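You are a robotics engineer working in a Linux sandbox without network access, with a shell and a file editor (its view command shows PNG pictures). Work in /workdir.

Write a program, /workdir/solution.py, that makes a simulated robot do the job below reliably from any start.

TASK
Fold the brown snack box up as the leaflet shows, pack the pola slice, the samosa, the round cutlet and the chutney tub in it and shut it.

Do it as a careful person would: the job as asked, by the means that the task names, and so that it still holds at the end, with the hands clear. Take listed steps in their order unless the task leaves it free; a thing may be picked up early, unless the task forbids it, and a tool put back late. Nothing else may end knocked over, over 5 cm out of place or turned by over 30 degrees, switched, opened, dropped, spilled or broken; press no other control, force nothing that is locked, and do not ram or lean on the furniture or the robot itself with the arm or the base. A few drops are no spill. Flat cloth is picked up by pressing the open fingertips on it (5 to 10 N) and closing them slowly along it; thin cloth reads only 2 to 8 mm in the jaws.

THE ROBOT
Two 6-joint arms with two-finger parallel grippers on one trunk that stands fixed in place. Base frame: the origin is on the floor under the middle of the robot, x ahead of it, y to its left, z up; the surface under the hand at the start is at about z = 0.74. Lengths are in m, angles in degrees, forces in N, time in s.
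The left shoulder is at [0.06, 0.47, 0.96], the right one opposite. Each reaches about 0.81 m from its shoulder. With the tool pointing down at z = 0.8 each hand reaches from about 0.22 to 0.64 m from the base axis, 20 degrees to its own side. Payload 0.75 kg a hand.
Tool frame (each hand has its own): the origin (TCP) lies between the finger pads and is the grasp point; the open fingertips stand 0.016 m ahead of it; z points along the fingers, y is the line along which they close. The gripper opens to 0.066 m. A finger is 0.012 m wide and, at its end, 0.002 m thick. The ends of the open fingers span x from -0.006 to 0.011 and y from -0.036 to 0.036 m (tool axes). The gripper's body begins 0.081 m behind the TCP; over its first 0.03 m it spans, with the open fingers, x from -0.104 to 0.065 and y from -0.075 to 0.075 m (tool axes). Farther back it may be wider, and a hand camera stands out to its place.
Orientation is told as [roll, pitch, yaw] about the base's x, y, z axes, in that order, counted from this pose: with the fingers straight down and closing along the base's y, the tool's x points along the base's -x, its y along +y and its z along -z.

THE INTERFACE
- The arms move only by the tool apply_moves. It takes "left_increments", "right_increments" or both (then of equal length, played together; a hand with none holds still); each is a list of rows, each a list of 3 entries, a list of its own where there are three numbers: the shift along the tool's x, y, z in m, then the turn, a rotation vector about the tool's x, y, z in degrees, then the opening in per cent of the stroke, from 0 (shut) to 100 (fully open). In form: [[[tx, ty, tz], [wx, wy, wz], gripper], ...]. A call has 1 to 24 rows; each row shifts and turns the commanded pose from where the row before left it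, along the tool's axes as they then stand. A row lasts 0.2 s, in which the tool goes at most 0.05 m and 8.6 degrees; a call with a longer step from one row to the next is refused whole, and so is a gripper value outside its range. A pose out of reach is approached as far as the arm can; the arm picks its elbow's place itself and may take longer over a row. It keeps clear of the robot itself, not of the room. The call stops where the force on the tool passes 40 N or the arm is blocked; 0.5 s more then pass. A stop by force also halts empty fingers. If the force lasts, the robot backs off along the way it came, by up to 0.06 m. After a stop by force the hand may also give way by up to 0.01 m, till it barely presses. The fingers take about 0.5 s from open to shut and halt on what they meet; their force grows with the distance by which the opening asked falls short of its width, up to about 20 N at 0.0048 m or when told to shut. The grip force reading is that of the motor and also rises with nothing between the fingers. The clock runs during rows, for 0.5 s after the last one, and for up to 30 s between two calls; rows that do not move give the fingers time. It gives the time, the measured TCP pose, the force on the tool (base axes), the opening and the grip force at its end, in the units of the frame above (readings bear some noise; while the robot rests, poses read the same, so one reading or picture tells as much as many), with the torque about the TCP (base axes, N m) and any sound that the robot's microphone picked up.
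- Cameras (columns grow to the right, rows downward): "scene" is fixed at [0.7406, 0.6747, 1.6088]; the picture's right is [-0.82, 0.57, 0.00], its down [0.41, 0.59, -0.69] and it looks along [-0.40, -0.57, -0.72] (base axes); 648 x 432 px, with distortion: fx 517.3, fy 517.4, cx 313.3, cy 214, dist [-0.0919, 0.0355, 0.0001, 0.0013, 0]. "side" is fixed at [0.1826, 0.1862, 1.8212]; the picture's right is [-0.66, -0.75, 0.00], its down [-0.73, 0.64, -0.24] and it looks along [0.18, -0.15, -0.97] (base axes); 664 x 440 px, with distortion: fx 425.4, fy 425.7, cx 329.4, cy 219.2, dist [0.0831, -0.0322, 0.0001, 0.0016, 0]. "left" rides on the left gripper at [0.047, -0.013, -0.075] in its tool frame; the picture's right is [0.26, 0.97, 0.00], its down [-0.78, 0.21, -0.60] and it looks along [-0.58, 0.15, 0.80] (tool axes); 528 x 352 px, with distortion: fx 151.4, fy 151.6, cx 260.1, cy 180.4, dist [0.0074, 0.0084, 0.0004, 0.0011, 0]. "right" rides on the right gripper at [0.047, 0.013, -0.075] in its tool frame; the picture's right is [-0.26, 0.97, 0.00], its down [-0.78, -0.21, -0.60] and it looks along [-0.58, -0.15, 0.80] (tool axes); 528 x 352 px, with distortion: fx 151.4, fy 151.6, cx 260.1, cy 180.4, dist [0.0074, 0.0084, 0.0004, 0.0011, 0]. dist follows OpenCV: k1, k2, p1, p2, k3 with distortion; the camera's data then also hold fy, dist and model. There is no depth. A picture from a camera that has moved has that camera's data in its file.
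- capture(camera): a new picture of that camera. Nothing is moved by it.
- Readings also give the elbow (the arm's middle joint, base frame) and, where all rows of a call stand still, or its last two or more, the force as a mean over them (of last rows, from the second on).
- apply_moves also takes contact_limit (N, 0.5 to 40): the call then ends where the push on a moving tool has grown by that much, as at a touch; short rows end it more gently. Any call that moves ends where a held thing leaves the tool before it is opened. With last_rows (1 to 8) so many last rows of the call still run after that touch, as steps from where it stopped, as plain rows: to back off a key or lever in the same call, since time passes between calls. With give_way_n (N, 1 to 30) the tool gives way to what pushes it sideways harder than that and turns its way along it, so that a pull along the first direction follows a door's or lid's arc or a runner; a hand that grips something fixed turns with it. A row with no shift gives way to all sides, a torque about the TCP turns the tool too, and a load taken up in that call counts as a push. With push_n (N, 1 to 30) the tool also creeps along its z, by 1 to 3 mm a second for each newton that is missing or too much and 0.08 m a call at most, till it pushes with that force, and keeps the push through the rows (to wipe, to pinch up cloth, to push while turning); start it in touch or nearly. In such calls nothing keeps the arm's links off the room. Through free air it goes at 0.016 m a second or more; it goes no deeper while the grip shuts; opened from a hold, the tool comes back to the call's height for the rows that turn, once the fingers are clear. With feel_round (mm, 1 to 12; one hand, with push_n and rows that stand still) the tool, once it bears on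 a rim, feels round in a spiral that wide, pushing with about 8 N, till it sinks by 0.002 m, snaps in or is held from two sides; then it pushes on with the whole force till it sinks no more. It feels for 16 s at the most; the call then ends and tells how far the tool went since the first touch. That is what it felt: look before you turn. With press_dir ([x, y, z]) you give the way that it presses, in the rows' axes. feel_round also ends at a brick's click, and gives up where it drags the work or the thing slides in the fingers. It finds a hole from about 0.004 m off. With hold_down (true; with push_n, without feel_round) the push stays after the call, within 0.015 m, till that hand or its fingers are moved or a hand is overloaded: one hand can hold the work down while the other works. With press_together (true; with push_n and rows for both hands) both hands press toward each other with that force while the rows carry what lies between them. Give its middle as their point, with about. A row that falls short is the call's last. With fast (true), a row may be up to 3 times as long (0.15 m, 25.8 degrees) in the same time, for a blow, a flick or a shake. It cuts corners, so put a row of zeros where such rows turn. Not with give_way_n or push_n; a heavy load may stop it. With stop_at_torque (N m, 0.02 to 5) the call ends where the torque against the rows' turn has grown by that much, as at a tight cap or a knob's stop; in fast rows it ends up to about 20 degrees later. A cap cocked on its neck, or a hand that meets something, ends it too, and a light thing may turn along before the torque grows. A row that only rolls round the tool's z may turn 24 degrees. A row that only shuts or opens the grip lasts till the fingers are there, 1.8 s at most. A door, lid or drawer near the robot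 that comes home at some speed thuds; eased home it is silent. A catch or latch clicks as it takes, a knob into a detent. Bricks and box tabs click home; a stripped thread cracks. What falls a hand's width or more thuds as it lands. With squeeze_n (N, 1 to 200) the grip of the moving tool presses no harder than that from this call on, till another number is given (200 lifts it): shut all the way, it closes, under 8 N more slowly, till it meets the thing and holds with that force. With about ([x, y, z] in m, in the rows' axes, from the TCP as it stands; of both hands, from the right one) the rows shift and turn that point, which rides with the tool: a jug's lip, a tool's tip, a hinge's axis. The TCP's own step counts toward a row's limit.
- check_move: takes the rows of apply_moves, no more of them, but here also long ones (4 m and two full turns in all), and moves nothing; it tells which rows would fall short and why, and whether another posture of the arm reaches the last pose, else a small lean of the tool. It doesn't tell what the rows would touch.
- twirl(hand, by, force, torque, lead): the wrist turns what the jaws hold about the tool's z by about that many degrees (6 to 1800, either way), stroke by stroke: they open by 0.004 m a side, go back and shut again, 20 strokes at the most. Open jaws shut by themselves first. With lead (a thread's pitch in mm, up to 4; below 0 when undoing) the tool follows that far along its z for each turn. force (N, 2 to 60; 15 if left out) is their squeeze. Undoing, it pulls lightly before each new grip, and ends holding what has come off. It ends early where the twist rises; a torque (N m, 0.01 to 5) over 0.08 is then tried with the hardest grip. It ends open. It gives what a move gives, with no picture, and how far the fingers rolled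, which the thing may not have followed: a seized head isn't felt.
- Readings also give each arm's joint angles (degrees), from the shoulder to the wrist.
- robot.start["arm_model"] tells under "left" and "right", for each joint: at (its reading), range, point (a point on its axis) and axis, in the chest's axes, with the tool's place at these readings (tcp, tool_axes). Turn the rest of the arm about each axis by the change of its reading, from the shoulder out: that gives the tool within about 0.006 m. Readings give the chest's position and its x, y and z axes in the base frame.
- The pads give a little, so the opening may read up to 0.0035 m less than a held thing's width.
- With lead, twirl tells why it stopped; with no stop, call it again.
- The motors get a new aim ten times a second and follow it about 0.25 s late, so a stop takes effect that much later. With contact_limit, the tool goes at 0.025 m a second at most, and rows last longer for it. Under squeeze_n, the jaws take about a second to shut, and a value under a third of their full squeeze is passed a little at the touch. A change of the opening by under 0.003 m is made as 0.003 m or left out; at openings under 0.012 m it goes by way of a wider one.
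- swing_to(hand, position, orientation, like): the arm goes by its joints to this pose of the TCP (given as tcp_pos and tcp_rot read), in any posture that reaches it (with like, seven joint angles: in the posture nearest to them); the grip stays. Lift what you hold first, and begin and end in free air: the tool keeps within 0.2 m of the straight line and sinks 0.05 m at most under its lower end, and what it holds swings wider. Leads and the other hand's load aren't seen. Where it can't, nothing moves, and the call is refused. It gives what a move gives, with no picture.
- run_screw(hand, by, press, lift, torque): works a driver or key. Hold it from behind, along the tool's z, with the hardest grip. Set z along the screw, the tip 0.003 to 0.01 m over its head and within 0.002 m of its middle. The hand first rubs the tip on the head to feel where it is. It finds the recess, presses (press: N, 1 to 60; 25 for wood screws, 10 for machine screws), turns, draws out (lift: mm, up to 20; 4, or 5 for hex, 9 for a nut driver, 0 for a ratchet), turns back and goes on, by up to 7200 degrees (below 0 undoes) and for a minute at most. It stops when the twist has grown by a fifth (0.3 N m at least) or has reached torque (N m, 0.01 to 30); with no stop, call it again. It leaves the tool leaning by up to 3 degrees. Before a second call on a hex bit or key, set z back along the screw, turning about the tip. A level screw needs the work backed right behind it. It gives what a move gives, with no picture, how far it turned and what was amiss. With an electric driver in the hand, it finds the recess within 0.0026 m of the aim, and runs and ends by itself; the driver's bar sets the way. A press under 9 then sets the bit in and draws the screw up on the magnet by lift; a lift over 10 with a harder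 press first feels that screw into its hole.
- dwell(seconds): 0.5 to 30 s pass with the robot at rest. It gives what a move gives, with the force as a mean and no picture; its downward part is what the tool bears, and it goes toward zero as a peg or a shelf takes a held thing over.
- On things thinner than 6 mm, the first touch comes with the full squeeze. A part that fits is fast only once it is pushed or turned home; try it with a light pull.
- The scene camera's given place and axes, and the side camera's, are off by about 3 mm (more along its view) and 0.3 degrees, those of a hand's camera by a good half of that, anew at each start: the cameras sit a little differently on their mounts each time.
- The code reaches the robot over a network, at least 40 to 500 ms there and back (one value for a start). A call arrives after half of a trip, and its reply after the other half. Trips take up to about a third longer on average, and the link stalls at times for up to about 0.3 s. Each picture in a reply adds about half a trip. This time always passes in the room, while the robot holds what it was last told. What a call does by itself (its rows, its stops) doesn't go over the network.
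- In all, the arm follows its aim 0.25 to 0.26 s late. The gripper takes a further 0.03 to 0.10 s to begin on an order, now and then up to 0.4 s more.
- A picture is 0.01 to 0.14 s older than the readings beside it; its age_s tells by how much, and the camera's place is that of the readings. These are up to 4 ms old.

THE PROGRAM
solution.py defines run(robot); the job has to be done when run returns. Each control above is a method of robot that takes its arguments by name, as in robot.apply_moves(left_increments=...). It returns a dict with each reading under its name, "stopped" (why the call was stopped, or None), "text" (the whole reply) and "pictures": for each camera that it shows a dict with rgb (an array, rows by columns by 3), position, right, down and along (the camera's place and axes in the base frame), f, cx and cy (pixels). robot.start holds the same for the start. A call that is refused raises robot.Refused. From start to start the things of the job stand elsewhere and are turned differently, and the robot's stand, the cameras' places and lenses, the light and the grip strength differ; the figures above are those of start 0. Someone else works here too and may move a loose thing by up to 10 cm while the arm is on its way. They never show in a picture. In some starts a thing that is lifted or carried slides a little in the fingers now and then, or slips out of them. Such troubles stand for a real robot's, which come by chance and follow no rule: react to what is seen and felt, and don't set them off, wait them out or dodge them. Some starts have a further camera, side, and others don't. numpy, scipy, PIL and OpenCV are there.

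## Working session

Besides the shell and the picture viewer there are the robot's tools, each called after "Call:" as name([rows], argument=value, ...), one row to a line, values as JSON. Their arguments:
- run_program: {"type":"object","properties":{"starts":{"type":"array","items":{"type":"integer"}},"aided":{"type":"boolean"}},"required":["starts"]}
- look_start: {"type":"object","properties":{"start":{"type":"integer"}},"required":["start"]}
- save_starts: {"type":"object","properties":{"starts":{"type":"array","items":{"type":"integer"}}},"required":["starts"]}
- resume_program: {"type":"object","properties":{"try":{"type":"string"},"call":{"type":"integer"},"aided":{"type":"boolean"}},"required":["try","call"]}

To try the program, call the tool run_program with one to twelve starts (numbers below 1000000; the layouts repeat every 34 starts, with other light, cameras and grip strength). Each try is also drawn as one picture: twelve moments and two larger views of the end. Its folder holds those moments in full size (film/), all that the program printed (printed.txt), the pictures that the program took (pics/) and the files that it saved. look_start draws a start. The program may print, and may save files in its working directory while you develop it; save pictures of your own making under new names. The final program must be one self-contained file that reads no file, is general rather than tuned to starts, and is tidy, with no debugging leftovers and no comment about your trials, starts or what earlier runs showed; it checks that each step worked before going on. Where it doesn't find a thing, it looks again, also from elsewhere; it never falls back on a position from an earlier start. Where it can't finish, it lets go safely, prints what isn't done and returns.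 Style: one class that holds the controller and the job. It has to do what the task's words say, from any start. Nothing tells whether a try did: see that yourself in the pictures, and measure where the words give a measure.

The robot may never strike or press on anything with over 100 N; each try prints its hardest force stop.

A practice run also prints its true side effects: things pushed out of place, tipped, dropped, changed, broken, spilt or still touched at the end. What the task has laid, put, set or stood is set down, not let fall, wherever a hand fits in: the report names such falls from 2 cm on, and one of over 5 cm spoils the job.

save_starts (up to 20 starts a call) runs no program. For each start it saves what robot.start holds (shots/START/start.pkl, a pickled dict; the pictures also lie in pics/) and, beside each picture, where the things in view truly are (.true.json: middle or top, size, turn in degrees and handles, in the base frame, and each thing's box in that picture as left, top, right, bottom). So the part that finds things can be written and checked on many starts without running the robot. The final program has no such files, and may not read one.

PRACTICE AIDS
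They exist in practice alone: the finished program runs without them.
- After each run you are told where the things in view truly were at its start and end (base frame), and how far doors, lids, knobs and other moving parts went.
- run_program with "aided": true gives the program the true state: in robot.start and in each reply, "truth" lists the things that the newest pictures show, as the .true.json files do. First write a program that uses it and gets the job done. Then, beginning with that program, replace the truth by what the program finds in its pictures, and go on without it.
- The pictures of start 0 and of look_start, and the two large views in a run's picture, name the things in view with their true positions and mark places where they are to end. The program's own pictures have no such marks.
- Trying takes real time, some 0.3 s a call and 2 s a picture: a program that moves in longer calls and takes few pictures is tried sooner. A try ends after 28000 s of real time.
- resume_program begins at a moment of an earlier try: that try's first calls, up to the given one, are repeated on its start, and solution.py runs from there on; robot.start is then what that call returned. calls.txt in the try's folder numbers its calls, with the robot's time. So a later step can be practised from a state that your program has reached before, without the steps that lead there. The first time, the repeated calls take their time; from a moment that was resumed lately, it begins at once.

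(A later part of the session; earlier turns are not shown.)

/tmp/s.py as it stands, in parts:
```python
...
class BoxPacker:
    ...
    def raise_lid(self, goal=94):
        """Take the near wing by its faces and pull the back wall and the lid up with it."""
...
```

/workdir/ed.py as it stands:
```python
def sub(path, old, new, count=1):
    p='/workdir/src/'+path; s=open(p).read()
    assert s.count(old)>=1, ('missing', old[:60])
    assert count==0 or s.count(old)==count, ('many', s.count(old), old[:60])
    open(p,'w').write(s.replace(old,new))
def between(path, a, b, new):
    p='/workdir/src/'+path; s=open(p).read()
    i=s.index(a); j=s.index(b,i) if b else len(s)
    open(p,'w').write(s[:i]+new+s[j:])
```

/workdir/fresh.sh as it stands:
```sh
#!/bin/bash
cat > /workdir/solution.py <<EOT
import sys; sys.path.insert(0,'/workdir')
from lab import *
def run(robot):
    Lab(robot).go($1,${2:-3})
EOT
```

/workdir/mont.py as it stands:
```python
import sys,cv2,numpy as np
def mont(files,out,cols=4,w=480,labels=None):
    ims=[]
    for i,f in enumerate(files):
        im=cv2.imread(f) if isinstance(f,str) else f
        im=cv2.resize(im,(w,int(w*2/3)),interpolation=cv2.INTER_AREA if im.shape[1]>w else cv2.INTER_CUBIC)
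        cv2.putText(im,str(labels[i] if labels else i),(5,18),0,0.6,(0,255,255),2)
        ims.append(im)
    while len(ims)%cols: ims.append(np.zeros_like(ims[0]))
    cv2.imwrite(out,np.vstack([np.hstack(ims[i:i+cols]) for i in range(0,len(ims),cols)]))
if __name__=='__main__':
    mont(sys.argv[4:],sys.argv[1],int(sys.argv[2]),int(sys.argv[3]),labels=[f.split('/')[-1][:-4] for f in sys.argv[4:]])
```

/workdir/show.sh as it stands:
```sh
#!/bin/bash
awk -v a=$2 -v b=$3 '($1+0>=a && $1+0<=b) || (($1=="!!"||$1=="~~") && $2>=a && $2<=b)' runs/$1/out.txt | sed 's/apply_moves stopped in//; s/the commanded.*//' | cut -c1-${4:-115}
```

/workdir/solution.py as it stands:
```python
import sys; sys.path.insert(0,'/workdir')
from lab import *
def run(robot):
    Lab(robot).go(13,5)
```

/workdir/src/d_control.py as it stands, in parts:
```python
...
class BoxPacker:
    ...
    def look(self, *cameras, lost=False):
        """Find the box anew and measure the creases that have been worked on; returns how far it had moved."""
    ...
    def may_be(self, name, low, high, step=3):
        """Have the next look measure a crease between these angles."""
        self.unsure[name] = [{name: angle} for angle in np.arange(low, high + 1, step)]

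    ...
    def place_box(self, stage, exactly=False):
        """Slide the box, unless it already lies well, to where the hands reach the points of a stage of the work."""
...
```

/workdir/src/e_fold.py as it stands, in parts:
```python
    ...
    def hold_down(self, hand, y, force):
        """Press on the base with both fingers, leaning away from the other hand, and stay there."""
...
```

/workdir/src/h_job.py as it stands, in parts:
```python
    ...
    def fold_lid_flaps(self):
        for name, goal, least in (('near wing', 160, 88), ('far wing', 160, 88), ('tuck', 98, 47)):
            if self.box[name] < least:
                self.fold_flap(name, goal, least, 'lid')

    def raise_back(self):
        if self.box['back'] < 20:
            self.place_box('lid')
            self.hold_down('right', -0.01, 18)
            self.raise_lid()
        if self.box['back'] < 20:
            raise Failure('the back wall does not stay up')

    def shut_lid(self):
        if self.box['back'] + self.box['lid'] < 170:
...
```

```bash
cd /workdir && sed -n '1,215p' src/e_fold.py; sed -n '/^def fold_score/,/^def /p' src/b_vision.py
```

```text
    # ------------------------------------------------------------ folding flaps that lie on the table

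    def bearing(self, hand):
        """How hard the tool reads to press down."""
        return self.reading[hand + '_wrist_force'][2]

    def flap_way(self, name):
        """The place along a crease, the style and the most tilt with which the left hand can rock its flap, or None."""
        back = -np.sign(PANELS[name]['axis'][1]) * (-1 if 'side' in name else 0)
        for most in (42, 37, 32):
            for along in dict.fromkeys((0.0, 0.035 * back, 0.07 * back)):
                crease = crease_frame(self.box, name, along)
                style = crease.hinge[0] > self.table_edge - 0.003 and self.style('left', lambda flip, lean: [
                    tip_at(in_plane(crease, out, up), jaws_across(crease, tilt, flip, lean))
                    for out, up, tilt in ((crease.length - 0.029, 0.06, -3), (crease.length - 0.029, 0, -3),
                                          (0.012, 0.015, most), (-0.003, 0, most))],
                    (0, 10, -10) if along != 0.07 * back else (0, 10, -10, 20, -20, 30, -30))
                if style:
                    return along, style, most
        return None

    def fold_flap(self, name, goal, least, stage):
        """Rock a flap up and curl it over to the goal, until it stays at the least angle."""
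        for count in range(12):
            standing = stage == 'blank' and self.box[name] >= 60
            stage = 'sides' if standing else stage
            if count == 0 or standing or self.box['p'][0] < self.table_edge + 0.035:
                self.place_box(stage)
            if self.flap_way(name) is None:
                self.place_box(stage, True)
            way = self.flap_way(name)
            if way is None:
                raise Failure(f'the {name} is out of reach')
            crease = crease_frame(self.box, name, way[0])
            out = max(crease.length * np.cos(np.radians(crease.angle)) - 0.029, -0.012)
            self.approach('left', tip_at(in_plane(crease, out, 0.066), jaws_across(crease, 0, *way[1])))
            angle = self.box[name]
            if angle < least:
                self.may_be(name, max(angle - 6, 0), min(angle + 75, 105))
                if angle < 29:
                    self.rock(name, *way, goal, (0, 0.4, -0.3)[count % 3])
                elif self.curl(name, way[0], goal):
                    goal = min(goal + 4, 170)
                self.look('left')
            if self.box[name] >= least:
                return
        raise Failure(f'the {name} does not stay up')

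    def unhook(self, crease, flip, pose):
        """Open the jaws about the fingertip that stands on the card, as pose(tilt, opening, force) has it, and lift off."""
        hand = 'left'
        for _ in range(3):
            with contextlib.suppress(Failure):
                if self.arms[hand].adrift:
                    self.sync(hand)
                across, width = flip * self.aimed(hand)[1][:, 1], min(self.reading[hand + '_opening'] + 0.002, STROKE)
                tilt = np.degrees(np.arctan2(across @ crease.up, across @ crease.out))
                self.follow(hand, [dict(pose(tilt + t * (min(tilt, 20) - tilt), width + t * (STROKE - width), 12),
                                        opening=width + (t - 0.125) * (STROKE - width)) for t in np.linspace(0, 1, 9)[1:]]
                            + [dict(opening=STROKE)], squeeze_n=200)
                break
        p, _ = self.aimed(hand)
        self.follow(hand, [dict(load=np.zeros(6)), dict(p=p + 0.01 * Z), dict(p=p + 0.055 * Z)], speed=0.08)
        self.trace(hand, 'off')

    def rock(self, name, along, style, most, goal, nudge):
        """With one finger pressing at the crease, shut the other on the flap's edge and rock both inward.

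        A low flap follows by friction, for which the outer finger must reach down to the table and the arm
        pushes inward as well; a higher one slides into the jaws."""
        hand, (flip, lean), crease = 'left', style, crease_frame(self.box, name, along)
        edge = (in_plane(crease, crease.length, -CARD / 2, crease.angle) - crease.hinge) @ crease.out
        press, push, inset, least = (27, 8, 0.004, edge - 0.012) if crease.angle < 12 else (22, 0, 0.002, 0)
        least = max(least, crease.length * np.cos(np.radians(goal)))
        level = nudge - np.degrees(0.0028 / (edge + inset)) if crease.angle < 4 else -3

        def pose(tilt, opening, force, push=0.0, outward=0.008):
            point = in_plane(crease, -inset, CARD / 2)
            return pressing(tip_at(point, jaws_across(crease, tilt, flip, lean), -flip * opening / 2),
                            point + outward * crease.out, -force * Z - push * crease.out)

        start, wide = pose(level, edge + inset, 0), min(STROKE, edge + inset + 0.01)
        self.follow(hand, [dict(start, p=start['p'] + 0.006 * Z, opening=wide)], speed=0.08)
        self.settle(hand)
        with contextlib.suppress(Failure):
            self.follow(hand, [start, dict(pose(level, edge + inset, 7, 0, 0.02), rows=2),
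                               dict(opening=edge + inset, rows=3)], speed=0.03)
            self.trace(hand, f'touch {along} {style} {most} {level:.1f}')
            self.give_in(hand)
            force = 7
            for _ in range(2):
                force = min(press, force + min(11, 30 - self.bearing(hand)))
                self.follow(hand, [dict(load=pose(level, edge, force)['load'], rows=2)])
                self.trace(hand, f'press {force:.0f}')
            self.follow(hand, [dict(opening=least, rows=4 if push else 6),
                               dict(load=pose(level, edge, force, push)['load'], rows=2)], squeeze_n=8 if push else 15)
            self.trace(hand, f'pinch {np.degrees(np.arcsin(flip * self.pose(hand)[1][2, 1])):.1f}')
            width = self.reading[hand + '_opening'] + 0.002
            most = np.clip(goal - max(25, np.degrees(np.arccos(min(1, (width - inset) / crease.length)))), level + 1, most)
            self.follow(hand, [dict(rows=1)] + [pose(tilt, width, force - max(tilt - 15, 0) / 5, push)
                                                for tilt in np.linspace(level, most, 10)[1:]] + [dict(rows=3)], squeeze_n=15)
            self.trace(hand, 'rock')
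        self.unhook(crease, flip, pose)

    def curl(self, name, along, goal):
        """With one finger standing well inside a raised flap, lift and push it over with the other.

        Returns whether the jaws could get as far as the goal from the flap's present angle."""
        hand, crease = 'left', crease_frame(self.box, name, along)

        def pose(flip, lean, tilt, opening, force=0.0, grip=0.0, push=0.0):
            stand = pressing(tip_at(point, jaws_across(crease, tilt, flip, lean), -flip * opening / 2), point, -force * Z)
            outer = point + opening * turn(crease.axis, tilt) @ crease.out
            shove = pressing(stand, outer, -push * (Z + 0.3 * crease.out))['load'] - pressing(stand, point, -push * Z)['load']
            return dict(stand, load=stand['load'] + shove, opening=opening - grip)

        for most in (33, 28, 23, 18):
            inset, way = curl_plan(crease.length, crease.angle, most, goal)
            point = in_plane(crease, -inset, CARD / 2)
            style = self.style(hand, lambda *style: [pose(*style, way[0, 1], STROKE), pose(*style, *way[len(way) // 2, 1:]),
                                                     pose(*style, *way[-1, 1:])])
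            if style:
                break
        else:
            raise Failure(f'the {name} is out of reach')
        start = pose(*style, way[0, 1], STROKE)
        self.travel(hand, start['p'] + 0.006 * Z, start['R'], STROKE, 0.08)
        self.settle(hand)
        reached = False
        with contextlib.suppress(Failure):
            self.follow(hand, [start, dict(pose(*style, way[0, 1], STROKE, 16), rows=3)], speed=0.03)
            force = 23 + np.clip(19 - self.bearing(hand), -10, 8)
            self.trace(hand, f'anchor {inset * 1000:.0f} {style} {most} {force:.0f}')
            self.follow(hand, [dict(pose(*style, way[0, 1], STROKE, force), rows=2)])
            for part in np.array_split(way, min(5, len(way))):
                stops = [pose(*style, tilt, width, force, np.interp(fold, [50, 90], [0.004, 0.0025]),
                              np.interp(fold, [115, 150], [0, 12])) for fold, tilt, width in part]
                self.keep_on(hand, stops[-1], stops[:-1], 0.15, rate=25,
                             squeeze_n=11 if part[-1, 0] < 75 else 16 if part[-1, 0] < 130 else 200)
                force = min(32, force + 0.7 * ((20 if part[-1, 0] < 105 else 22) - self.bearing(hand)))
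                self.trace(hand, f'curl {I(part[-1] * [1, 1, 1000])} {force:.0f}')
            self.follow(hand, [dict(rows=14)])
            self.trace(hand, 'dwell')
            reached = way[-1, 0] > goal - 1
            self.follow(hand, [dict(load=pose(*style, *way[-1, 1:], 7)['load'], rows=2)])
        self.unhook(crease, style[0], functools.partial(pose, *style))
        return reached

    # ------------------------------------------------------------ ears and front wall

    def turn_ear(self, name, goal):
        """Take an ear by its faces and turn it about its upright crease to this angle and back."""
        hand, side = 'left', PANELS[name]['parent']

        def grip(fold, flip, lean, depth=0.0, force=0.0):
            crease = crease_frame(dict(self.box, **{side: 87}) if self.box[name] < 45 else self.box, name)
            down = -crease.axis * np.sign(crease.axis[2])
            across = turn(crease.axis, fold) @ crease.up
            along = turn(across, lean) @ down
            R = np.array([np.cross(flip * across, along), flip * across, along]).T
            return pressing(tip_at(in_plane(crease, 0.045, 0, fold) + depth * down, R), crease.hinge, force * down)

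        style = self.style(hand, lambda *style: [grip(fold, *style) for fold in np.linspace(self.box[name], goal, 5)],
                           (0, 6, -6, 12, -12))
        if style is None:
            raise Failure(f'the {name} is out of reach')
        self.may_be(name, self.box[name] - 45, self.box[name] + 9)
        self.approach(hand, grip(self.box[name], *style, -0.045), 0.04)
        angle = self.box[name]
        self.may_be(name, angle - 6, 111)
        self.follow(hand, [grip(angle, *style, -0.035), grip(angle, *style), dict(opening=0, rows=4)], speed=0.08,
                    squeeze_n=200)
        self.trace(hand, f'grip {style}')
        if self.reading[hand + '_opening'] > 0.001:
            self.may_be(name, 45, 111)
            self.follow(hand, [grip(fold, *style, 0, 4) for fold in np.linspace(angle, goal, 2 + int((goal - angle) / 8))]
                        + [dict(rows=15)], rate=45)
            self.trace(hand, f'ear {goal:.0f}')
            self.follow(hand, [grip(fold, *style, 0, 4) for fold in np.linspace(goal, goal * 0.6, 7)[1:]], rate=45)
        self.let_go(hand, 0.03, 0.05)
        self.follow(hand, [dict(opening=STROKE, rows=3)])
        self.look(hand)

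    def hold_down(self, hand, y, force):
        """Press on the base with both fingers, leaning away from the other hand, and stay there."""
        def pose(flip, lean, up=0.0):
            return tip_at(self.at(0, y, CARD + up), jaws_across(crease_frame(self.box, 'near side'), 0, flip, lean))

        style = next(style for style in ((1, 32), (1, -32), (-1, 32), (-1, -32))
                     if pose(*style)['R'][2, 0] > 0 and (pose(*style)['R'][1, 2] < 0) == (hand == 'left'))
        self.approach(hand, pose(*style, 0.07), 0.04)
        self.follow(hand, [pose(*style, 0.01)], speed=0.1)
        self.follow(hand, [pose(*style), dict(pressing(pose(*style), self.at(0, y, CARD), -force * Z), rows=3)], speed=0.04)
        self.trace(hand, 'hold')

    def lift_off(self, hand):
        """Take a hand that presses on something back along its fingers."""
        p, R = self.aimed(hand)
        if self.arms[hand].load.any():
            self.follow(hand, [dict(load=np.zeros(6), rows=2), dict(p=p - 0.03 * R[:, 2]), dict(p=p - 0.09 * R[:, 2])],
                        speed=0.1)

    def lift_front(self):
        """Lift the front wall by the edge of its flange with one fingertip."""
        def stroke(wall, flip, lean, force=0.0, off=0.0, up=0.0):
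            crease, inner = crease_frame(self.box, 'front'), self.box['inner'] + 4.5 * force
            R, t = panel_frames(dict(self.box, front=wall, top=2.5 * force, inner=inner))['inner']
            down = -turn(crease.axis, max(70, wall + 2.5 * force + inner)) @ crease.out
            point = (t + R @ [0, -0.2025, -CARD / 2] + np.interp(wall, [30, 72], [reach, 0.022]) * down
                     + off * crease.out + up * Z)
            return dict(pressing(tip_at(point, jaws_across(crease, -20, flip, lean), flip * STROKE / 2), point,
                                 force * turn(crease.axis, 30) @ R[:, 2]), opening=STROKE)

        def way(*style):
            wall = self.box['front']
def fold_score(views, box, name):
    """How well the edges of the panels that a crease moves lie on edges in the pictures; the lid may hide any panel."""
    frames, score = panel_frames(box), 0.0
    for view in views:
        rims = visible_rims(view, frames)
        own = (MOVED_BY[RIM_PANEL[rims['index']], CREASES.index(name)] | (name == 'back')) & ~rims['crease']
        if own.any():
            rims = {key: value[own] for key, value in rims.items()}
            offset, clear = find_edges(view, rims, 4)
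            shown = sample(view['known'], rims['pixel'][:, None])[:, 0] > 0.9
            score += np.sum(rims['weight'] * (clear / (1 + (offset / 2.5) ** 2) - 0.25 * shown))
    return score


def ground_pixels(view, low, high, z, step):
```

```bash
cd /workdir && r=runs/127_start13; python3 mont.py v/m.png 3 600 $r/fit0510_0.jpg $r/fit0523_0.jpg $r/fit0541_*.jpg $r/fit0557_0.jpg; grep -h "BADFIT" runs/12[347]_*/out.txt | grep -oE " (nw|fw|tuck|ns|fs|inner|[nf][fb]e|front|top|back|lid)=-?[0-9]+/-?[0-9]+!" | sort | uniq | awk -F'[=/!]' '{d=$2-$3; if (d>9||d<-9) printf "%s=%s/%s", $1,$2,$3}'
```

```text
 back=73/88 back=76/88 back=78/88 fbe=0/-11 fbe=0/-12 fbe=0/-14 fbe=0/-15 fbe=104/89 fbe=106/88 ffe=0/-11 ffe=77/88 ffe=79/91 ffe=81/91 front=32/47 front=36/90 front=47/34 front=47/37 front=48/34 front=48/36 front=49/36 front=49/38 fw=12/30 fw=15/5 fw=16/31 fw=17/30 fw=17/6 fw=17/7 fw=20/8 fw=21/2 fw=21/8 fw=27/3 fw=9/37 inner=10/34 inner=11/37 inner=12/27 inner=12/33 inner=13/32 inner=14/25 inner=14/27 inner=14/31 inner=14/34 inner=15/26 inner=15/29 inner=15/30 inner=15/31 inner=15/34 inner=16/33 inner=20/46 inner=21/43 inner=33/43 inner=36/46 inner=60/106 inner=8/37 nbe=0/-11 nbe=0/-20 nbe=0/-24 nbe=0/-26 nbe=0/-28 nfe=0/-11 nfe=0/-24 nfe=0/-26 nfe=0/-28 nw=0/12 nw=0/15 nw=0/18 nw=0/19 nw=4/18 nw=87/32 nw=88/32 top=42/14 top=46/14 top=46/22 top=47/21 top=47/26 top=48/21 top=48/26 top=48/72 top=53/40 top=58/45 top=58/47 top=63/45 tuck=29/19 tuck=30/19 tuck=51/85 tuck=56/85 tuck=58/85 tuck=59/85 tuck=62/86 tuck=63/85 tuck=66/85 tuck=67/85 tuck=67/86 tuck=68/84 tuck=68/85 tuck=69/84 tuck=69/85 tuck=70/84 tuck=70/85 tuck=71/84 tuck=71/85 tuck=73/84 tuck=73/85 tuck=73/86 tuck=74/85 tuck=75/85
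```

View /workdir/v/m.png

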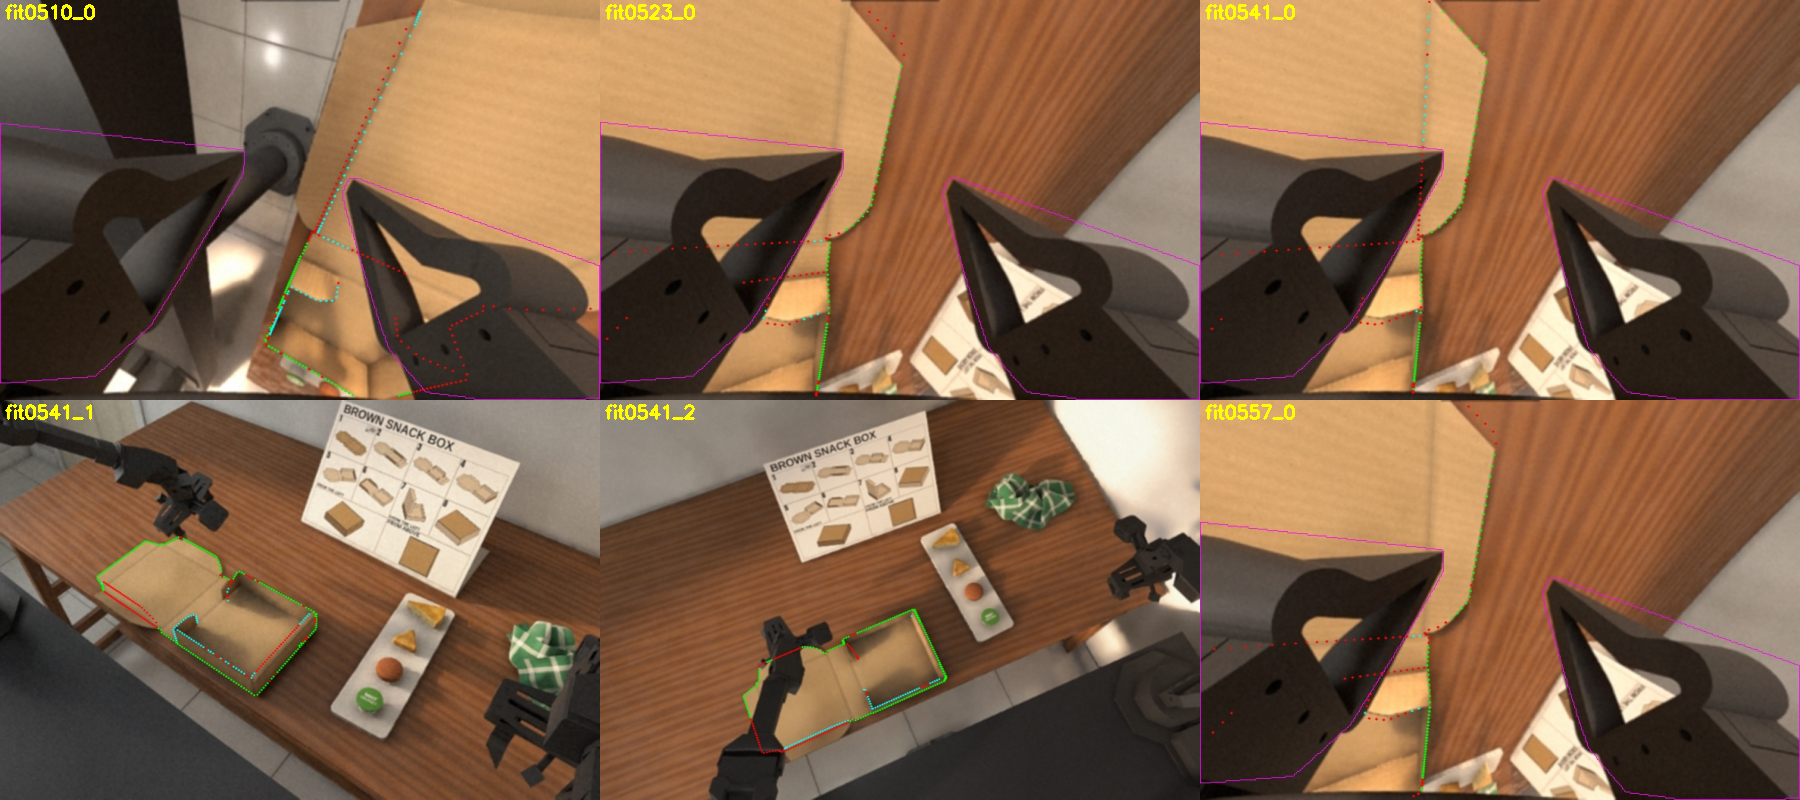

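```bash
cd /workdir && python3 - <<'E'
import glob,re,collections
d=collections.defaultdict(list)
for f in glob.glob('runs/12[347]_*/out.txt'):
    L=open(f).read().split('\n')
    for i,l in enumerate(L):
        if re.match(r'\d+ rock ',l):
            for x in L[i+1:i+5]:
                if 'FIT' in x:
                    m=re.findall(r' (nw|fw|tuck|ns|fs|inner)=(-?\d+)/(-?\d+)(!?)',x)
                    for k,a,b,_ in m[:1]: d[k].append(int(b))
                    break
for k,v in d.items(): print(k,len(v),sorted(v)[:4],sorted(v)[-5:])
E
./show.sh 127_start11 750 760 130;./show.sh 127_start11 770 790 130 | grep -v FIT; ./show.sh 127_start20 828 838 130; ./show.sh 127_start20 845 865 130 | grep -v FIT; echo; ./show.sh 127_start18 862 906 120
```

```text
ns 51 [2, 8, 9, 14] [34, 34, 38, 66, 67]
inner 79 [5, 5, 5, 5] [16, 16, 17, 17, 18]
nw 52 [4, 8, 10, 12] [34, 34, 35, 36, 64]
fw 74 [0, 0, 2, 2] [35, 37, 37, 39, 50]
tuck 42 [18, 18, 18, 18] [32, 32, 32, 48, 57]
fs 3 [36, 37, 63] [36, 37, 63]
752 again (array([0.   , 0.002, 0.   ]), -1, 0.9583856463432312) r -75,-308,68 e -1,0,-1 F 0,0,1 o 66.0 
755 grip r -75,-306,27 e -1,0,-1 F -1,-1,2 o 35.2 
   !! 757  row 4 (right hand): the held thing left the tool; 
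758 TROUBLE Failure('the right arm was stopped') l -87,566,261 e 0,0,0 F 1,1,0 o 66.0 
774 seen pola slice 0.90 [ 0.31  -0.266  0.75 ] 272 r -72,-298,111 e 2,1,1 F 3,4,-2 o 65.5 
777 again (array([0., 0., 0.]), 4, 0.9644767642021179) r -72,-297,67 e 1,0,-1 F 0,0,1 o 65.5 
782 grip r -73,-297,26 e -1,0,-2 F -2,-1,1 o 34.3 
831 FIT 77 0.86 d 1,-4 -0.1 
   !! 837  row 3 (right hand): the held thing left the tool; 
837 TROUBLE Failure('the right arm was stopped') l -82,564,261 e 0,0,0 F 1,1,0 o 66.0 
853 seen samosa 0.87 [0.35  0.074 0.743] 72 r -44,33,101 e -4,1,0 F -4,-8,0 o 65.6 
859 seen round cutlet 0.84 [ 0.518 -0.22   0.75 ] 0 r 134,-251,109 e 2,-1,-1 F -6,-3,-1 o 65.6 
864 again (array([0., 0., 0.]), 0, 0.8583762049674988) r 127,-253,67 e 0,0,-1 F 2,1,-1 o 65.6 

862 tuck r -2,-75,117 e 1,-1,-1 F 4,2,0 o 40.7 tuck=80
863 tuck r -2,-75,113 e 1,-1,-1 F 4,2,1 o 38.2 lid=76 tuck=92
864 tuck r -2,-74,109 e 1,0,-2 F 3,0,-1 o 34.9 lid=77 tuck=100 T=387,25,-1
865 down 163 r -2,-77,102 e 1,0,-3 F 0,-3,3 o 34.9 lid=79
866 down 165 r -3,-78,97 e 0,0,-2 F -2,-7,2 o 34.7 lid=80 tuck=97 fw=97
867 down 168 r -2,-80,90 e 1,-1,-1 F -2,-7,1 o 34.7 back=86 lid=82 tuck=94
868 down 171 r -2,-81,82 e 1,0,-1 F 1,-3,3 o 33.0 lid=85 tuck=95
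869 press (172, -25, 1) r -6,-88,75 e -3,3,-2 F -1,0,2 o 54.5 tuck=90 T=387,23,-1
870 press (174, -10, 2) r -4,-90,78 e -1,0,-2 F -3,-3,2 o 54.3 lid=88 T=387,22,-1
871 press (178, 0, 3) r -4,-89,71 e -1,0,-2 F -4,-3,2 o 54.3 back=87 lid=91 tuck=88
872 home 4 r -5,-90,62 e -2,-1,-2 F 0,-1,7 o 53.9 lid=94 tuck=85
882 BADFIT 188 0.79 d -2,0 0.5 back=87/88 tuck=58/85!
886 BADFIT 246 0.71 d -2,-1 0.4 back=73/88! lid=102/94! tuck=58/85!
886 TROUBLE Failure('the lid does not stay shut') l -94,572,260 e -6,-1,0 F 0,1,0 o 65.0 
890 FIT 177 0.69 d -2,-2 0.6 back=77/88! lid=105/94! tuck=58/85!
894 FIT 265 0.76 d -2,-2 0.2 lid=105/94! tuck=58/85!
897 FIT 62 0.81 d -4,-2 0.4 lid=105/94! tuck=58/85!
898 home 4 r 3,-91,61 e 0,-2,-3 F -2,-5,8 o 53.8 
904 BADFIT 217 0.83 d -2,-1 0.5 back=87/88 tuck=70/85!
```

```bash
cd /workdir && sed -n '75,175p' src/f_lid.py; ./show.sh 127_start20 815 832 130; sed -n '832,840p' runs/127_start20/calls.txt; ./show.sh 127_start22 286 316 120; ./show.sh 127_start22 750 790 120;  grep -h -B1 -A3 " rock " runs/12[347]_*/out.txt | grep -B4 -E "FIT.*(ns=[0-9]+/6[67]|nw=[0-9]+/64|fs=[0-9]+/63|tuck=[0-9]+/57)" | cut -c1-110 | head -24
```

```text
            style = self.style('left', lambda *style: [pose(back, lid, *style, 0.025)]
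                               + [pose(*fold, *style) for fold in (rising + sinking)[::-3][::-1]], (0,))
            if style:
                break
        else:
            raise Failure('the lid is out of reach')
        start = pose(back, lid, *style, 0.025)
        self.travel('left', start['p'], start['R'], 0.06)
        self.lid_unsure()
        self.follow('left', [pose(*fold, *style, force=1) for fold in rising], speed=0.06)
        self.trace('left', f'risen {style} {more}')
        if self.arms['right'].load.any():
            self.lift_off('right')
            self.follow('right', [dict(p=self.aimed('right')[0] - 0.1 * self.box['R'][:, 1])])
        self.follow('left', [pose(*fold, *style, force=1) for fold in sinking], speed=0.06)
        self.trace('left', 'pushed')
        self.box.update(back=90, lid=goal - 4)

    def lid_unsure(self):
        self.unsure = dict(back=LID_FOLDS)
        self.may_be('tuck', 45, 90, 5)

    def on_lid(self, total, tilt, force, flip, lean):
        """One fingertip on the lid near its end, with the back wall and the lid folded this far together."""
        R, t = panel_frames(dict(self.box, back=86.5, lid=total - 86.5))['lid']
        point, tool = t + R @ [0, 0.316, -CARD / 2], jaws_across(crease_frame(self.box, 'front'), tilt, flip, lean)
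        return dict(pressing(tip_at(point, tool, -flip * 0.027), point, -force * Z), opening=0.054, rows=3)

    def tuck_in(self):
        """Take the lid over from the left hand, curl its tuck in behind the front wall and press it shut."""
        def astride(total, tuck, flip, lean, off=0.0, push=0.0):
            """One fingertip on the lid near its end and the other on the tuck's outer face."""
            frames = panel_frames(dict(self.box, back=85.5, lid=total - 85.5, tuck=tuck))
            (R, t), (R_tuck, t_tuck), crease = frames['lid'], frames['tuck'], crease_frame(self.box, 'front')
            inner = t + R @ [0, 0.316, -CARD / 2 - off]
            outer = t_tuck + R_tuck @ [0, np.interp(total, [163, 170], [0.368, 0.362]), -CARD / 2 - off]
            span = outer - inner
            tool = jaws_across(crease, np.degrees(np.arctan2(span[2], span @ crease.out)), flip, lean)
            return dict(pressing(tip_at((inner + outer) / 2, tool), outer, 0.7 * (off == 0) * R[:, 2] - push * R[:, 1]),
                        opening=np.linalg.norm(span))

        hand, total, tuck = 'right', self.box['back'] + self.box['lid'], self.box['tuck']
        style = self.style(hand, lambda *style: [astride(total, tuck, *style, 0.02), astride(161, 103, *style),
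                                                 astride(171, 100, *style), self.on_lid(180, 0, 0, *style)])
        if style is None:
            raise Failure('the tuck is out of reach')
        over = astride(total, tuck, *style, 0.03)
        self.unsure = dict(back=[dict(back=back, lid=total - back) for back in (76, 83, 90) for total in range(138, 171, 2)])
        try:
            self.approach(hand, dict(over, p=over['p'] + 0.03 * crease_frame(self.box, 'front').out))
        finally:
            self.lid_unsure()
        total, tuck = self.box['back'] + self.box['lid'], self.box['tuck']
        self.follow(hand, [astride(total, tuck, *style, 0.012)], speed=0.06)
        self.settle(hand)
        self.follow(hand, [astride(angle, tuck, *style) for angle in np.linspace(total, 158, 4)], speed=0.04)
        self.trace(hand, f'astride {style}')
        p, R = self.aimed('left')
        self.follow('left', [dict(p=p - 0.03 * R[:, 2], load=np.zeros(6)),
                             dict(p=p - 0.03 * R[:, 2] + 0.1 * self.box['R'][:, 1])])
        self.stop_box('left', 'back', False)
        for t in (0.25, 0.5, 0.75, 1):
            self.keep_on(hand, astride(158 + 3 * t, tuck + t * (104 - tuck), *style, push=3 * t), rate=20)
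            self.trace(hand, 'tuck')
        for total in (163, 165, 168, 171):
            self.keep_on(hand, astride(total, 104 - 0.5 * (total - 161), *style, push=3))
            self.trace(hand, f'down {total}')
        for stop in ((172, -25, 1), (174, -10, 2), (178, 0, 3)):
            self.keep_on(hand, self.on_lid(*stop, *style))
            self.trace(hand, f'press {stop}')
        self.press_home(style)

    def press_lid(self):
        """Press down a lid whose tuck is already behind the front wall."""
        total = self.box['back'] + self.box['lid']
        style = self.style('right', lambda *style: [self.on_lid(angle, 0, 0, *style) for angle in (total - 10, 181)])
        if style is None:
            raise Failure('the lid is out of reach')
        self.approach('right', self.on_lid(total - 10, 0, 0, *style))
        self.lid_unsure()
        self.press_home(style)

    def press_home(self, style):
        """Press ever harder till the fingertip is down at the height of the shut lid, and take both hands off."""
        hand = 'right'
        for force in (4, 8, 12):
            self.keep_on(hand, dict(self.on_lid(181, 0, force, *style), rows=8))
            self.trace(hand, f'home {force}')
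            if (home := self.pose(hand)[0][2] < self.aimed(hand)[0][2] + 0.002):
                break
        self.follow(hand, [dict(rows=10)])
        self.lift_off('left')
        self.lift_off(hand)
        self.box.update(back=87, lid=93, tuck=87)
        if not home:
            raise Failure('the lid does not go right down')

819 again (array([ 0.   , -0.001,  0.   ]), -4, 0.7847021818161011) r 54,-263,68 e 0,0,-1 F 2,1,0 o 66.0 
827 grip r 57,-263,29 e 3,1,0 F 2,2,0 o 43.9 
831 FIT 77 0.86 d 1,-4 -0.1 
832 1430.9 s apply_moves
833 1431.8 s apply_moves
834 1432.7 s apply_moves
835 1433.6 s apply_moves
836 1434.5 s apply_moves
837 1436.2 s apply_moves
838 1439.0 s apply_moves
839 1440.0 s apply_moves
840 1440.9 s swing_to
286 off l -74,-2,83 e -3,1,-2 F -1,0,-3 o 66.0 ns=90 nfe=-24 nbe=-24 T=429,237,-1
289 FIT 303 0.74 d -2,0 -0.2 ns=89/90 nfe=0/-24! nbe=0/-24! ffe=0/-15! fbe=0/-15!
289 place sides 405,235 0.008 now 0.023 l -80,-1,83 e -3,1,-2 F -1,0,-3 o 66.0 
291 FIT 96 0.69 d -2,1 -0.3 nfe=0/-24! nbe=0/-24! ffe=0/-15! fbe=0/-15!
292 grip near side 0 (-1, 0) l -99,0,33 e -3,3,-6 F 0,-1,1 o 2.2 T=426,237,-1
295 FIT 96 0.69 d -2,1 -0.5 nfe=0/-24! nbe=0/-24! ffe=0/-15! fbe=0/-15!
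297 FIT 171 0.74 d 0,-1 -0.3 nfe=0/-24! nbe=0/-24! ffe=-15/-15 fbe=0/-15!
297 TROUBLE Failure('the left arm cannot reach [0.516 0.092 0.815]') l 97,-139,83 e -2,0,-3 F -6,4,1 o 40.1 ns=88 T=405,
301 FIT 271 0.80 d -2,0 -0.5 nfe=0/-24! nbe=0/-24! ffe=-15/-15 fbe=0/-15!
305 FIT 350 0.77 d -1,0 -0.5 nfe=0/-24! nbe=0/-24! ffe=-15/-15 fbe=0/-15!
307 FIT 152 0.73 d -1,-1 -0.2 nfe=0/-24! nbe=0/-24! ffe=-16/-15 fbe=0/-15!
308 grip (1, 6) l 109,-139,36 e -1,2,-4 F -4,3,2 o 1.8 T=404,232,0
310 ear 154 l 74,-60,38 e -5,-2,-4 F -6,3,4 o 1.8 ffe=150 T=405,238,-4
314 BADFIT 86 0.81 d -1,0 0.4 nfe=0/-24! nbe=0/-24! ffe=78/86! fbe=0/-15!
314 TROUBLE Failure('the far front ear does not stay in') l 65,-100,92 e -1,0,-1 F 3,-3,-2 o 65.8 ffe=86 T=406,239,-4
752 anchor 32 (1, 0) 33 19 l 4,345,17 e 1,0,-1 F -5,4,23 o 65.8 
754 curl 56,4,55 15 l 4,337,20 e 1,-1,-1 F -6,3,25 o 52.8 tuck=60
755 curl 68,10,51 16 l 4,333,22 e 1,-2,-1 F -2,3,20 o 47.6 tuck=74
756 curl 79,16,47 16 l 4,329,24 e 1,-1,-1 F -4,1,20 o 44.4 tuck=84
757 curl 91,23,43 15 l 4,325,25 e 1,-1,-1 F -4,3,21 o 40.8 tuck=94
758 curl 102,29,38 16 l 4,320,25 e 1,-1,-1 F -2,1,18 o 34.6 tuck=107
759 dwell l 4,320,25 e 1,-1,-1 F -2,2,20 o 34.3 
762 off l 5,336,85 e 2,-2,1 F 0,1,-2 o 66.0 tuck=60 T=399,40,7
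765 FIT 266 0.80 d -3,-2 -0.5 tuck=63/60
770 FIT 98 0.83 d -2,-2 -0.7 
772 hold r -2,-15,16 e -2,2,-1 F -3,0,19 o 39.8 
772 TROUBLE Failure('the lid is out of reach') l -36,567,265 e 0,-2,5 F 0,0,-2 o 66.0 
776 FIT 260 0.83 d -2,-1 -0.8 
780 FIT 318 0.81 d -2,-2 -0.5 
780 place lid 400,65 0.000 now 0.012 l -6,-2,174 e -6,-2,4 F -3,7,-1 o 66.0 T=397,39,7
782 FIT 91 0.74 d -1,-1 -0.5 
783 grip near side 0 (-1, 0) l -98,-1,36 e -1,2,-3 F -1,2,1 o 2.2 T=395,39,6
786 FIT 87 0.69 d -1,-1 0.0 
789 FIT 104 0.86 d 0,-1 -0.1 
--
224 pinch -4.3 l -107,-5,17 e 11,-2,0 F 7,1,19 o 11.6 ns=72 T=440,285,0
225 rock l -92,-5,16 e -3,-2,-4 F -7,1,18 o 2.3 ns=129 T=438,285,0
227 off l -117,-7,84 e 3,-4,-1 F -1,0,-3 o 65.8 ns=67 T=448,285,0
230 FIT 258 0.70 d 0,-2 0.2 ns=68/67 ffe=0/-11! fbe=0/-11!
--
--
625 pinch -4.0 l -106,249,18 e 4,2,0 F 7,-1,23 o 6.4 nw=74 T=439,75,0
626 rock l -87,248,15 e -4,1,-3 F -11,2,19 o 4.1 nw=122 T=443,73,0
628 off l -116,247,84 e -1,0,0 F 1,-1,-2 o 66.1 nw=64 T=447,72,0
629 FIT 100 0.82 d 1,-2 -0.5 nw=64/64
--
--
113 pinch -5.3 l 103,-2,17 e -15,-1,-1 F -14,4,30 o 13.5 fs=72 T=347,183,-16
114 rock l 85,-2,17 e -6,-1,-4 F 3,-1,17 o 2.5 fs=120 T=342,184,-15
116 off l 118,-3,83 e -2,-2,-1 F 0,0,-2 o 65.5 fs=63 T=339,186,-16
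119 FIT 263 0.72 d 1,0 0.3 fs=65/63
--
--
234 pinch -4.2 l -108,-6,18 e 10,-3,0 F 8,4,28 o 4.9 ns=78 T=398,259,-1
235 rock l -93,-7,15 e -6,-4,-2 F -11,3,24 o 2.7 ns=124 T=399,259,-1
237 off l -119,-7,83 e 1,-4,-1 F -1,0,-3 o 65.9 ns=66 T=406,259,-1
240 FIT 315 0.76 d -1,1 -0.0 ns=65/66 ffe=0/-15! fbe=0/-15!
--
```

```bash
cd /workdir && cat > /tmp/e.py <<'E'
from ed import *
sub('e_fold.py','''                self.may_be(name, max(angle - 6, 0), min(angle + 75, 105))
''','''                self.may_be(name, max(angle - 6, 0), 72 if angle < 29 else 105)
''')
sub('e_fold.py','''                    goal = min(goal + 4, 170)
                self.look('left')
''','''                    goal = min(goal + 4, 170)
                self.look('left', *self.fixed)
''')
sub('h_job.py','''        if self.box['back'] < 20:
            self.place_box('lid')
            self.hold_down('right', -0.01, 18)
            self.raise_lid()
        if self.box['back'] < 20:
''','''        if self.box['back'] < 20:
            self.fold_lid_flaps()
            self.place_box('lid')
            self.hold_down('right', -0.01, 18)
            self.raise_lid()
        if self.box['back'] < 20:
            self.may_be('near wing', 0, 105)
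''')
E
python3 /tmp/e.py; sed -n '215,400p' src/e_fold.py;  ./show.sh 127_start11 425 475 110 | grep -v "^... FIT"
```

```text
            wall = self.box['front']
            return ([stroke(wall, *style, 0, 0.012, up) for up in (0.07, 0.02, 0)]
                    + [stroke(wall, *style), dict(stroke(wall, *style, 1.5), rows=3)]
                    + [stroke(angle, *style, 3.5) for angle in np.linspace(wall, 88, 10)[1:]])

        hand = 'right'
        reach = np.clip(0.0465 * np.sin(np.radians(self.box['front'] + self.box['inner'])) - 0.002, 0.006, 0.014)
        style = self.style(hand, way)
        if style is None:
            raise Failure('the front wall is out of reach')
        self.approach(hand, way(*style)[0])
        stops = way(*style)
        self.may_be('front', 0, 60, 2)
        self.follow(hand, stops[1:3], speed=0.08)
        self.settle(hand)
        self.trace(hand, f'under {style} {reach * 1000:.0f}')
        self.follow(hand, stops[3:] + [dict(rows=10)], speed=0.06)
        self.trace(hand, 'lifted')
        self.follow(hand, [stroke(70, *style, 1.5), stroke(50, *style), stroke(50, *style, 0, 0.012),
                           stroke(50, *style, 0, 0.012, 0.04)], speed=0.1)
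        self.trace(hand, 'off')
        self.look(hand)

    def crease_top(self, depth=0.005, last=(15, 103)):
        """Clamp the flange together with the narrow top of the front wall, and bend the crease below that."""
        def grip(wall, slope, flip, lean, out=0.0, opening=CARD, effort=0.0):
            crease = crease_frame(self.box, 'front')
            hinge, way = in_plane(crease, 0.048, 0, wall), turn(crease.axis, slope) @ crease.out
            pose = tip_at(hinge + out * way, jaws_across(crease, slope - 90, flip, lean), flip * min(opening - CARD, 0.04) / 2)
            bend = effort * 0.27
            force = (np.clip(0.007 * (wall - start), -0.25, 0.25) - bend) / 0.048 * turn(crease.axis, wall) @ crease.up
            return dict(pose, load=pressing(pose, hinge, force)['load'] + np.r_[0, 0, 0, bend * crease.axis], opening=opening)

        hand, start = 'right', self.box['front']
        slope = start + self.box['inner']
        style = self.style(hand, lambda *style: [grip(start, slope, *style, 0.065), grip(start, slope, *style),
                                                 grip(*last, *style)])
        if style is None:
            raise Failure('the front wall is out of reach')
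        self.approach(hand, grip(start, slope, *style, 0.065, STROKE))
        self.unsure['front'] = [dict(front=wall, top=top) for wall in range(15, 61, 3) for top in range(0, 67, 6)]
        self.follow(hand, [grip(start, slope, *style, -depth, STROKE)], speed=0.08)
        self.settle(hand)
        self.trace(hand, f'around {style}')
        self.follow(hand, [grip(start, slope, *style, -depth, opening) for opening in np.linspace(0.043, CARD, 7)]
                    + [dict(opening=0, rows=3)], squeeze_n=200)
        self.trace(hand, 'clamp')
        for part in np.array_split(np.linspace(0, 1, 13)[1:], 6):
            self.follow(hand, [dict(grip(start + t * t * (last[0] - start), slope + t * (last[1] - slope), *style,
                                         -depth * (1 - t), CARD, min(1, 5 * t)), opening=0) for t in part], speed=0.05)
            self.trace(hand, f'lower {part[-1]:.2f}')
        self.follow(hand, [dict(rows=12)])
        self.trace(hand, 'dwell')
        self.follow(hand, [dict(grip(40, 100, *style), opening=0)], speed=0.05)
        self.let_go(hand, STROKE, 0.065)
        self.trace(hand, 'off')
        self.look(hand)

    def roll_front(self):
        """Push the front wall up by its flange and fold that in over the ears.

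        A first stroke close to the wall bends the crease below the narrow top, a second one that of the flange."""
        def on_flange(wall, top, inner, lever):
            R, t = panel_frames(dict(self.box, front=wall, top=top, inner=inner))['inner']
            return t + R @ [0, -0.156 - lever, -CARD / 2], R[:, 2]

        def raised(share, flip, lean, off=0.0, up=0.0):
            """The inner fingertip on the flange, this far on the way to the upright wall."""
            crease, wall = crease_frame(self.box, 'front'), self.box['front']
            point, normal = on_flange(wall + share * (89 - wall), 45 + 13 * share, free() - 45 + 6 * share, 0.019)
            point, tool = point - off * normal + up * Z, jaws_across(crease, np.interp(share, [0.3, 0.7], [-26, -34]), flip, lean)
            return dict(pressing(tip_at(point, tool, -flip * 0.027), point, 5 * share * turn(crease.axis, -20) @ normal),
                        opening=0.054)

        def rolled(total, lever, force, flip, lean):
            """The inner fingertip on the flange, folded this far from the upright wall, and the outer one propping that."""
            crease, top = crease_frame(self.box, 'front'), np.interp(total, [80, 125], [60, 92])
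            inner, normal = on_flange(89, top, total - top, lever)
            span = in_plane(crease, min(0.038, (inner - crease.hinge)[2]), -CARD / 2, 89) - inner
            tilt = max(-34, np.degrees(np.arctan2(span[2], span @ crease.out)))
            opening = np.linalg.norm(span) + np.interp(total, [122, 130], [0.003, 0])
            pose = tip_at(inner, jaws_across(crease, tilt, flip, lean), -flip * opening / 2)
            prop = max(2.5, (0.24 - np.cross(inner - crease.hinge, force * normal) @ crease.axis) / 0.038)
            load = (pressing(pose, inner, force * normal)['load']
                    + pressing(pose, in_plane(crease, 0, 0.038), -prop * crease.out)['load'])
            return dict(pose, load=load, opening=opening - 0.0025)

        def free():
            return self.box['top'] + self.box['inner']

        def way(*style):
            first = np.linspace(min(free() + 28, 125), np.clip(free() + 62, 122, 146), 4)
            second = np.linspace(np.clip(free() + 30, 90, 125), 146, 7)
            return ([raised(0, *style, 0.01, up) for up in (0.03, 0)]
                    + [raised(share, *style) for share in np.linspace(0, 0.8, 6)]
                    + [rolled(min(free() + 16, 120), 0.021, 3, *style)] + [rolled(total, 0.023, 8, *style) for total in first]
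                    + [rolled(second[0], lever, 3, *style) for lever in (0.025, 0.036)]
                    + [rolled(total, 0.037, np.interp(total, [135, 155], [6, 0]), *style) for total in second[1:]])

        hand = 'right'
        style = self.style(hand, lambda *style: way(*style) + [self.astride_front(8, *style), self.astride_front(0, *style),
                                                               self.astride_front(0, *style, 0.06)])
        if style is None:
            raise Failure('the front wall is out of reach')
        self.approach(hand, way(*style)[0])
        stops = way(*style)
        self.unsure['front'] = HALF_ROLLED
        self.follow(hand, stops[1:2], speed=0.08)
        self.settle(hand)
        for stop in stops[2:]:
            self.keep_on(hand, stop, squeeze_n=200)
            self.trace(hand, f'roll {stop["opening"] * 1000:.0f}')
            if (self.pose(hand)[0] - stop['p']) @ crease_frame(self.box, 'front').out > 0.011:
                break
        else:
            self.seat_tabs(style)
        self.follow(hand, [dict(opening=max(0.03, self.reading[hand + '_opening'] + 0.008), rows=3),
                           self.astride_front(0, *style), dict(self.astride_front(0, *style, 0.02), opening=STROKE),
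                           self.astride_front(0, *style, 0.06)], speed=0.08)
        self.trace(hand, 'off')
        if self.clicks:
            self.box, self.unsure = dict(self.box, **LOCKED), {}
        self.look(hand)

    def astride_front(self, tilt, flip, lean, up=0.0):
        """The jaws on both sides of the rolled front wall, tilted inward."""
        crease = crease_frame(self.box, 'front')
        R = jaws_across(crease, tilt, flip, lean)
        return dict(tip_at(in_plane(crease, -0.0045, 0.033 + up) + 0.015 * R[:, 2], R), load=np.zeros(6))

    def seat_tabs(self, style):
        """Pinch the rolled wall shut. Tilting the jaws outward eases its tabs over the base, and back drags them down."""
        hand, load = 'right', np.zeros(6)
        for _ in range(5):
            for stop in (dict(self.astride_front(8, *style), opening=0.024, rows=3), dict(opening=0, rows=3),
                         dict(self.astride_front(-3, *style), rows=6)):
                self.keep_on(hand, dict(stop, load=load), squeeze_n=200)
                self.trace(hand, 'pinch')
            too_high = self.pose(hand)[0][2] - self.aimed(hand)[0][2]
            load = load - np.r_[np.clip(700 * too_high, 0, 4) * Z, 0, 0, 0]
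            if self.reading[hand + '_opening'] < 0.0125:
                break
        if 0.006 < self.reading[hand + '_opening'] < 0.0125:
            self.unsure['front'] = HALF_ROLLED + ROLLED
            self.keep_on(hand, dict(self.astride_front(8, *style), load=load, rows=6))
            self.trace(hand, 'seat')
            self.bear_down(hand, 18, 0.004)

    def bear_down(self, hand, most, sink, **options):
        """Press down ever harder till both tabs have clicked, the tool sinks by so much or it bears this force."""
        height, force = self.pose(hand)[0][2], 6.0
        for _ in range(9):
            if self.clicks > 1 or self.bearing(hand) > most - 2 or self.pose(hand)[0][2] < height - sink:
                break
            self.keep_on(hand, dict(load=np.r_[-force * Z, 0, 0, 0], rows=3), **options)
            self.trace(hand, f'bear {force:.0f}')
            force += min(7, most - self.bearing(hand))
        self.keep_on(hand, dict(load=np.zeros(6), rows=2))

    def press_front(self):
        """Press on the top of the rolled front wall till its tabs click."""
        def above(height, flip, lean):
            return tip_at(in_plane(crease_frame(self.box, 'front'), -0.004, height),
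                          jaws_across(crease_frame(self.box, 'near side'), 0, flip, lean))

        hand = 'right'
        style = self.style(hand, lambda *style: [above(0.085, *style), above(0.045, *style)], (0, 6, -6))
        if style is None:
            raise Failure('the front wall is out of reach')
        self.approach(hand, above(0.085, *style))
        self.follow(hand, [above(0.057, *style)], speed=0.06)
        self.settle(hand)
        self.follow(hand, [above(0.0505, *style)], speed=0.03)
        self.bear_down(hand, 31, 0.007)
        self.follow(hand, [above(0.085, *style)], speed=0.08)
425 roll 42 r 0,-84,47 e -3,0,-3 F -5,-7,3 o 43.0 top=87 inner=32 fs=89
426 roll 37 r 0,-85,45 e -3,-1,0 F -2,-2,7 o 38.2 top=90 inner=35
427 roll 32 r 1,-87,42 e -2,-1,2 F -2,-4,10 o 34.0 top=93 inner=39 ns=90
   !! 428  row 2 (right hand): the held thing left the tool; 
432 roll 27 r 2,-90,39 e -1,-1,3 F -2,-8,11 o 26.5 top=98 inner=47 fs=90 ffe=90 T=379,76,0
   !! 433  row 3 (right hand): the held thing left the tool; 
437 pinch r 1,-92,38 e -2,5,3 F 4,6,5 o 24.2 inner=58 T=379,77,0
438 pinch r 1,-92,38 e -2,5,3 F -4,-3,3 o 20.7 front=89 top=96 inner=63
439 pinch r 1,-98,40 e -2,-1,4 F 0,1,6 o 11.7 top=72 inner=100 fs=88
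440 seat r 2,-95,39 e -1,2,3 F -7,-8,5 o 12.9 front=90 top=70 inner=103 ffe=91
441 bear 6 r 2,-95,39 e -1,2,3 F -5,-7,10 o 12.4 inner=105
442 bear 13 r 2,-95,39 e -1,2,3 F 1,-1,19 o 12.2 
444 off r 3,-99,92 e 0,-2,-4 F 0,0,-2 o 65.8 front=52 top=56 inner=60 fs=87 nfe=87 ffe=86
448 TROUBLE Failure('the tabs of the front wall have not clicked') l 0,94,94 e -1,0,0 F 4,-1,-3 o 40.3 T=379,7
463 hold l -1,47,16 e -1,0,-2 F -2,-1,23 o 40.0 
470 roll 54 r 4,-143,55 e 1,0,1 F -3,-3,3 o 53.8 
471 roll 54 r 2,-138,54 e -1,0,0 F -4,-5,1 o 53.8 
472 roll 54 r 2,-131,53 e -1,1,1 F -4,-4,4 o 53.8 front=59 ffe=94
473 roll 54 r 3,-127,50 e 0,0,1 F 0,0,5 o 54.1 front=61 top=59 fs=89 ffe=95
474 roll 54 r 3,-123,48 e 0,0,2 F 0,-1,8 o 54.1 front=66 fs=91 nfe=94 ffe=101
475 roll 54 r 4,-118,46 e 1,0,3 F -5,-5,10 o 54.3 front=69 ns=91 fs=92 nfe=97 ffe=104
```

```bash
cd /workdir && python3 -c "import lab" && ./fresh.sh 13 6
```

```text
(no output)
```

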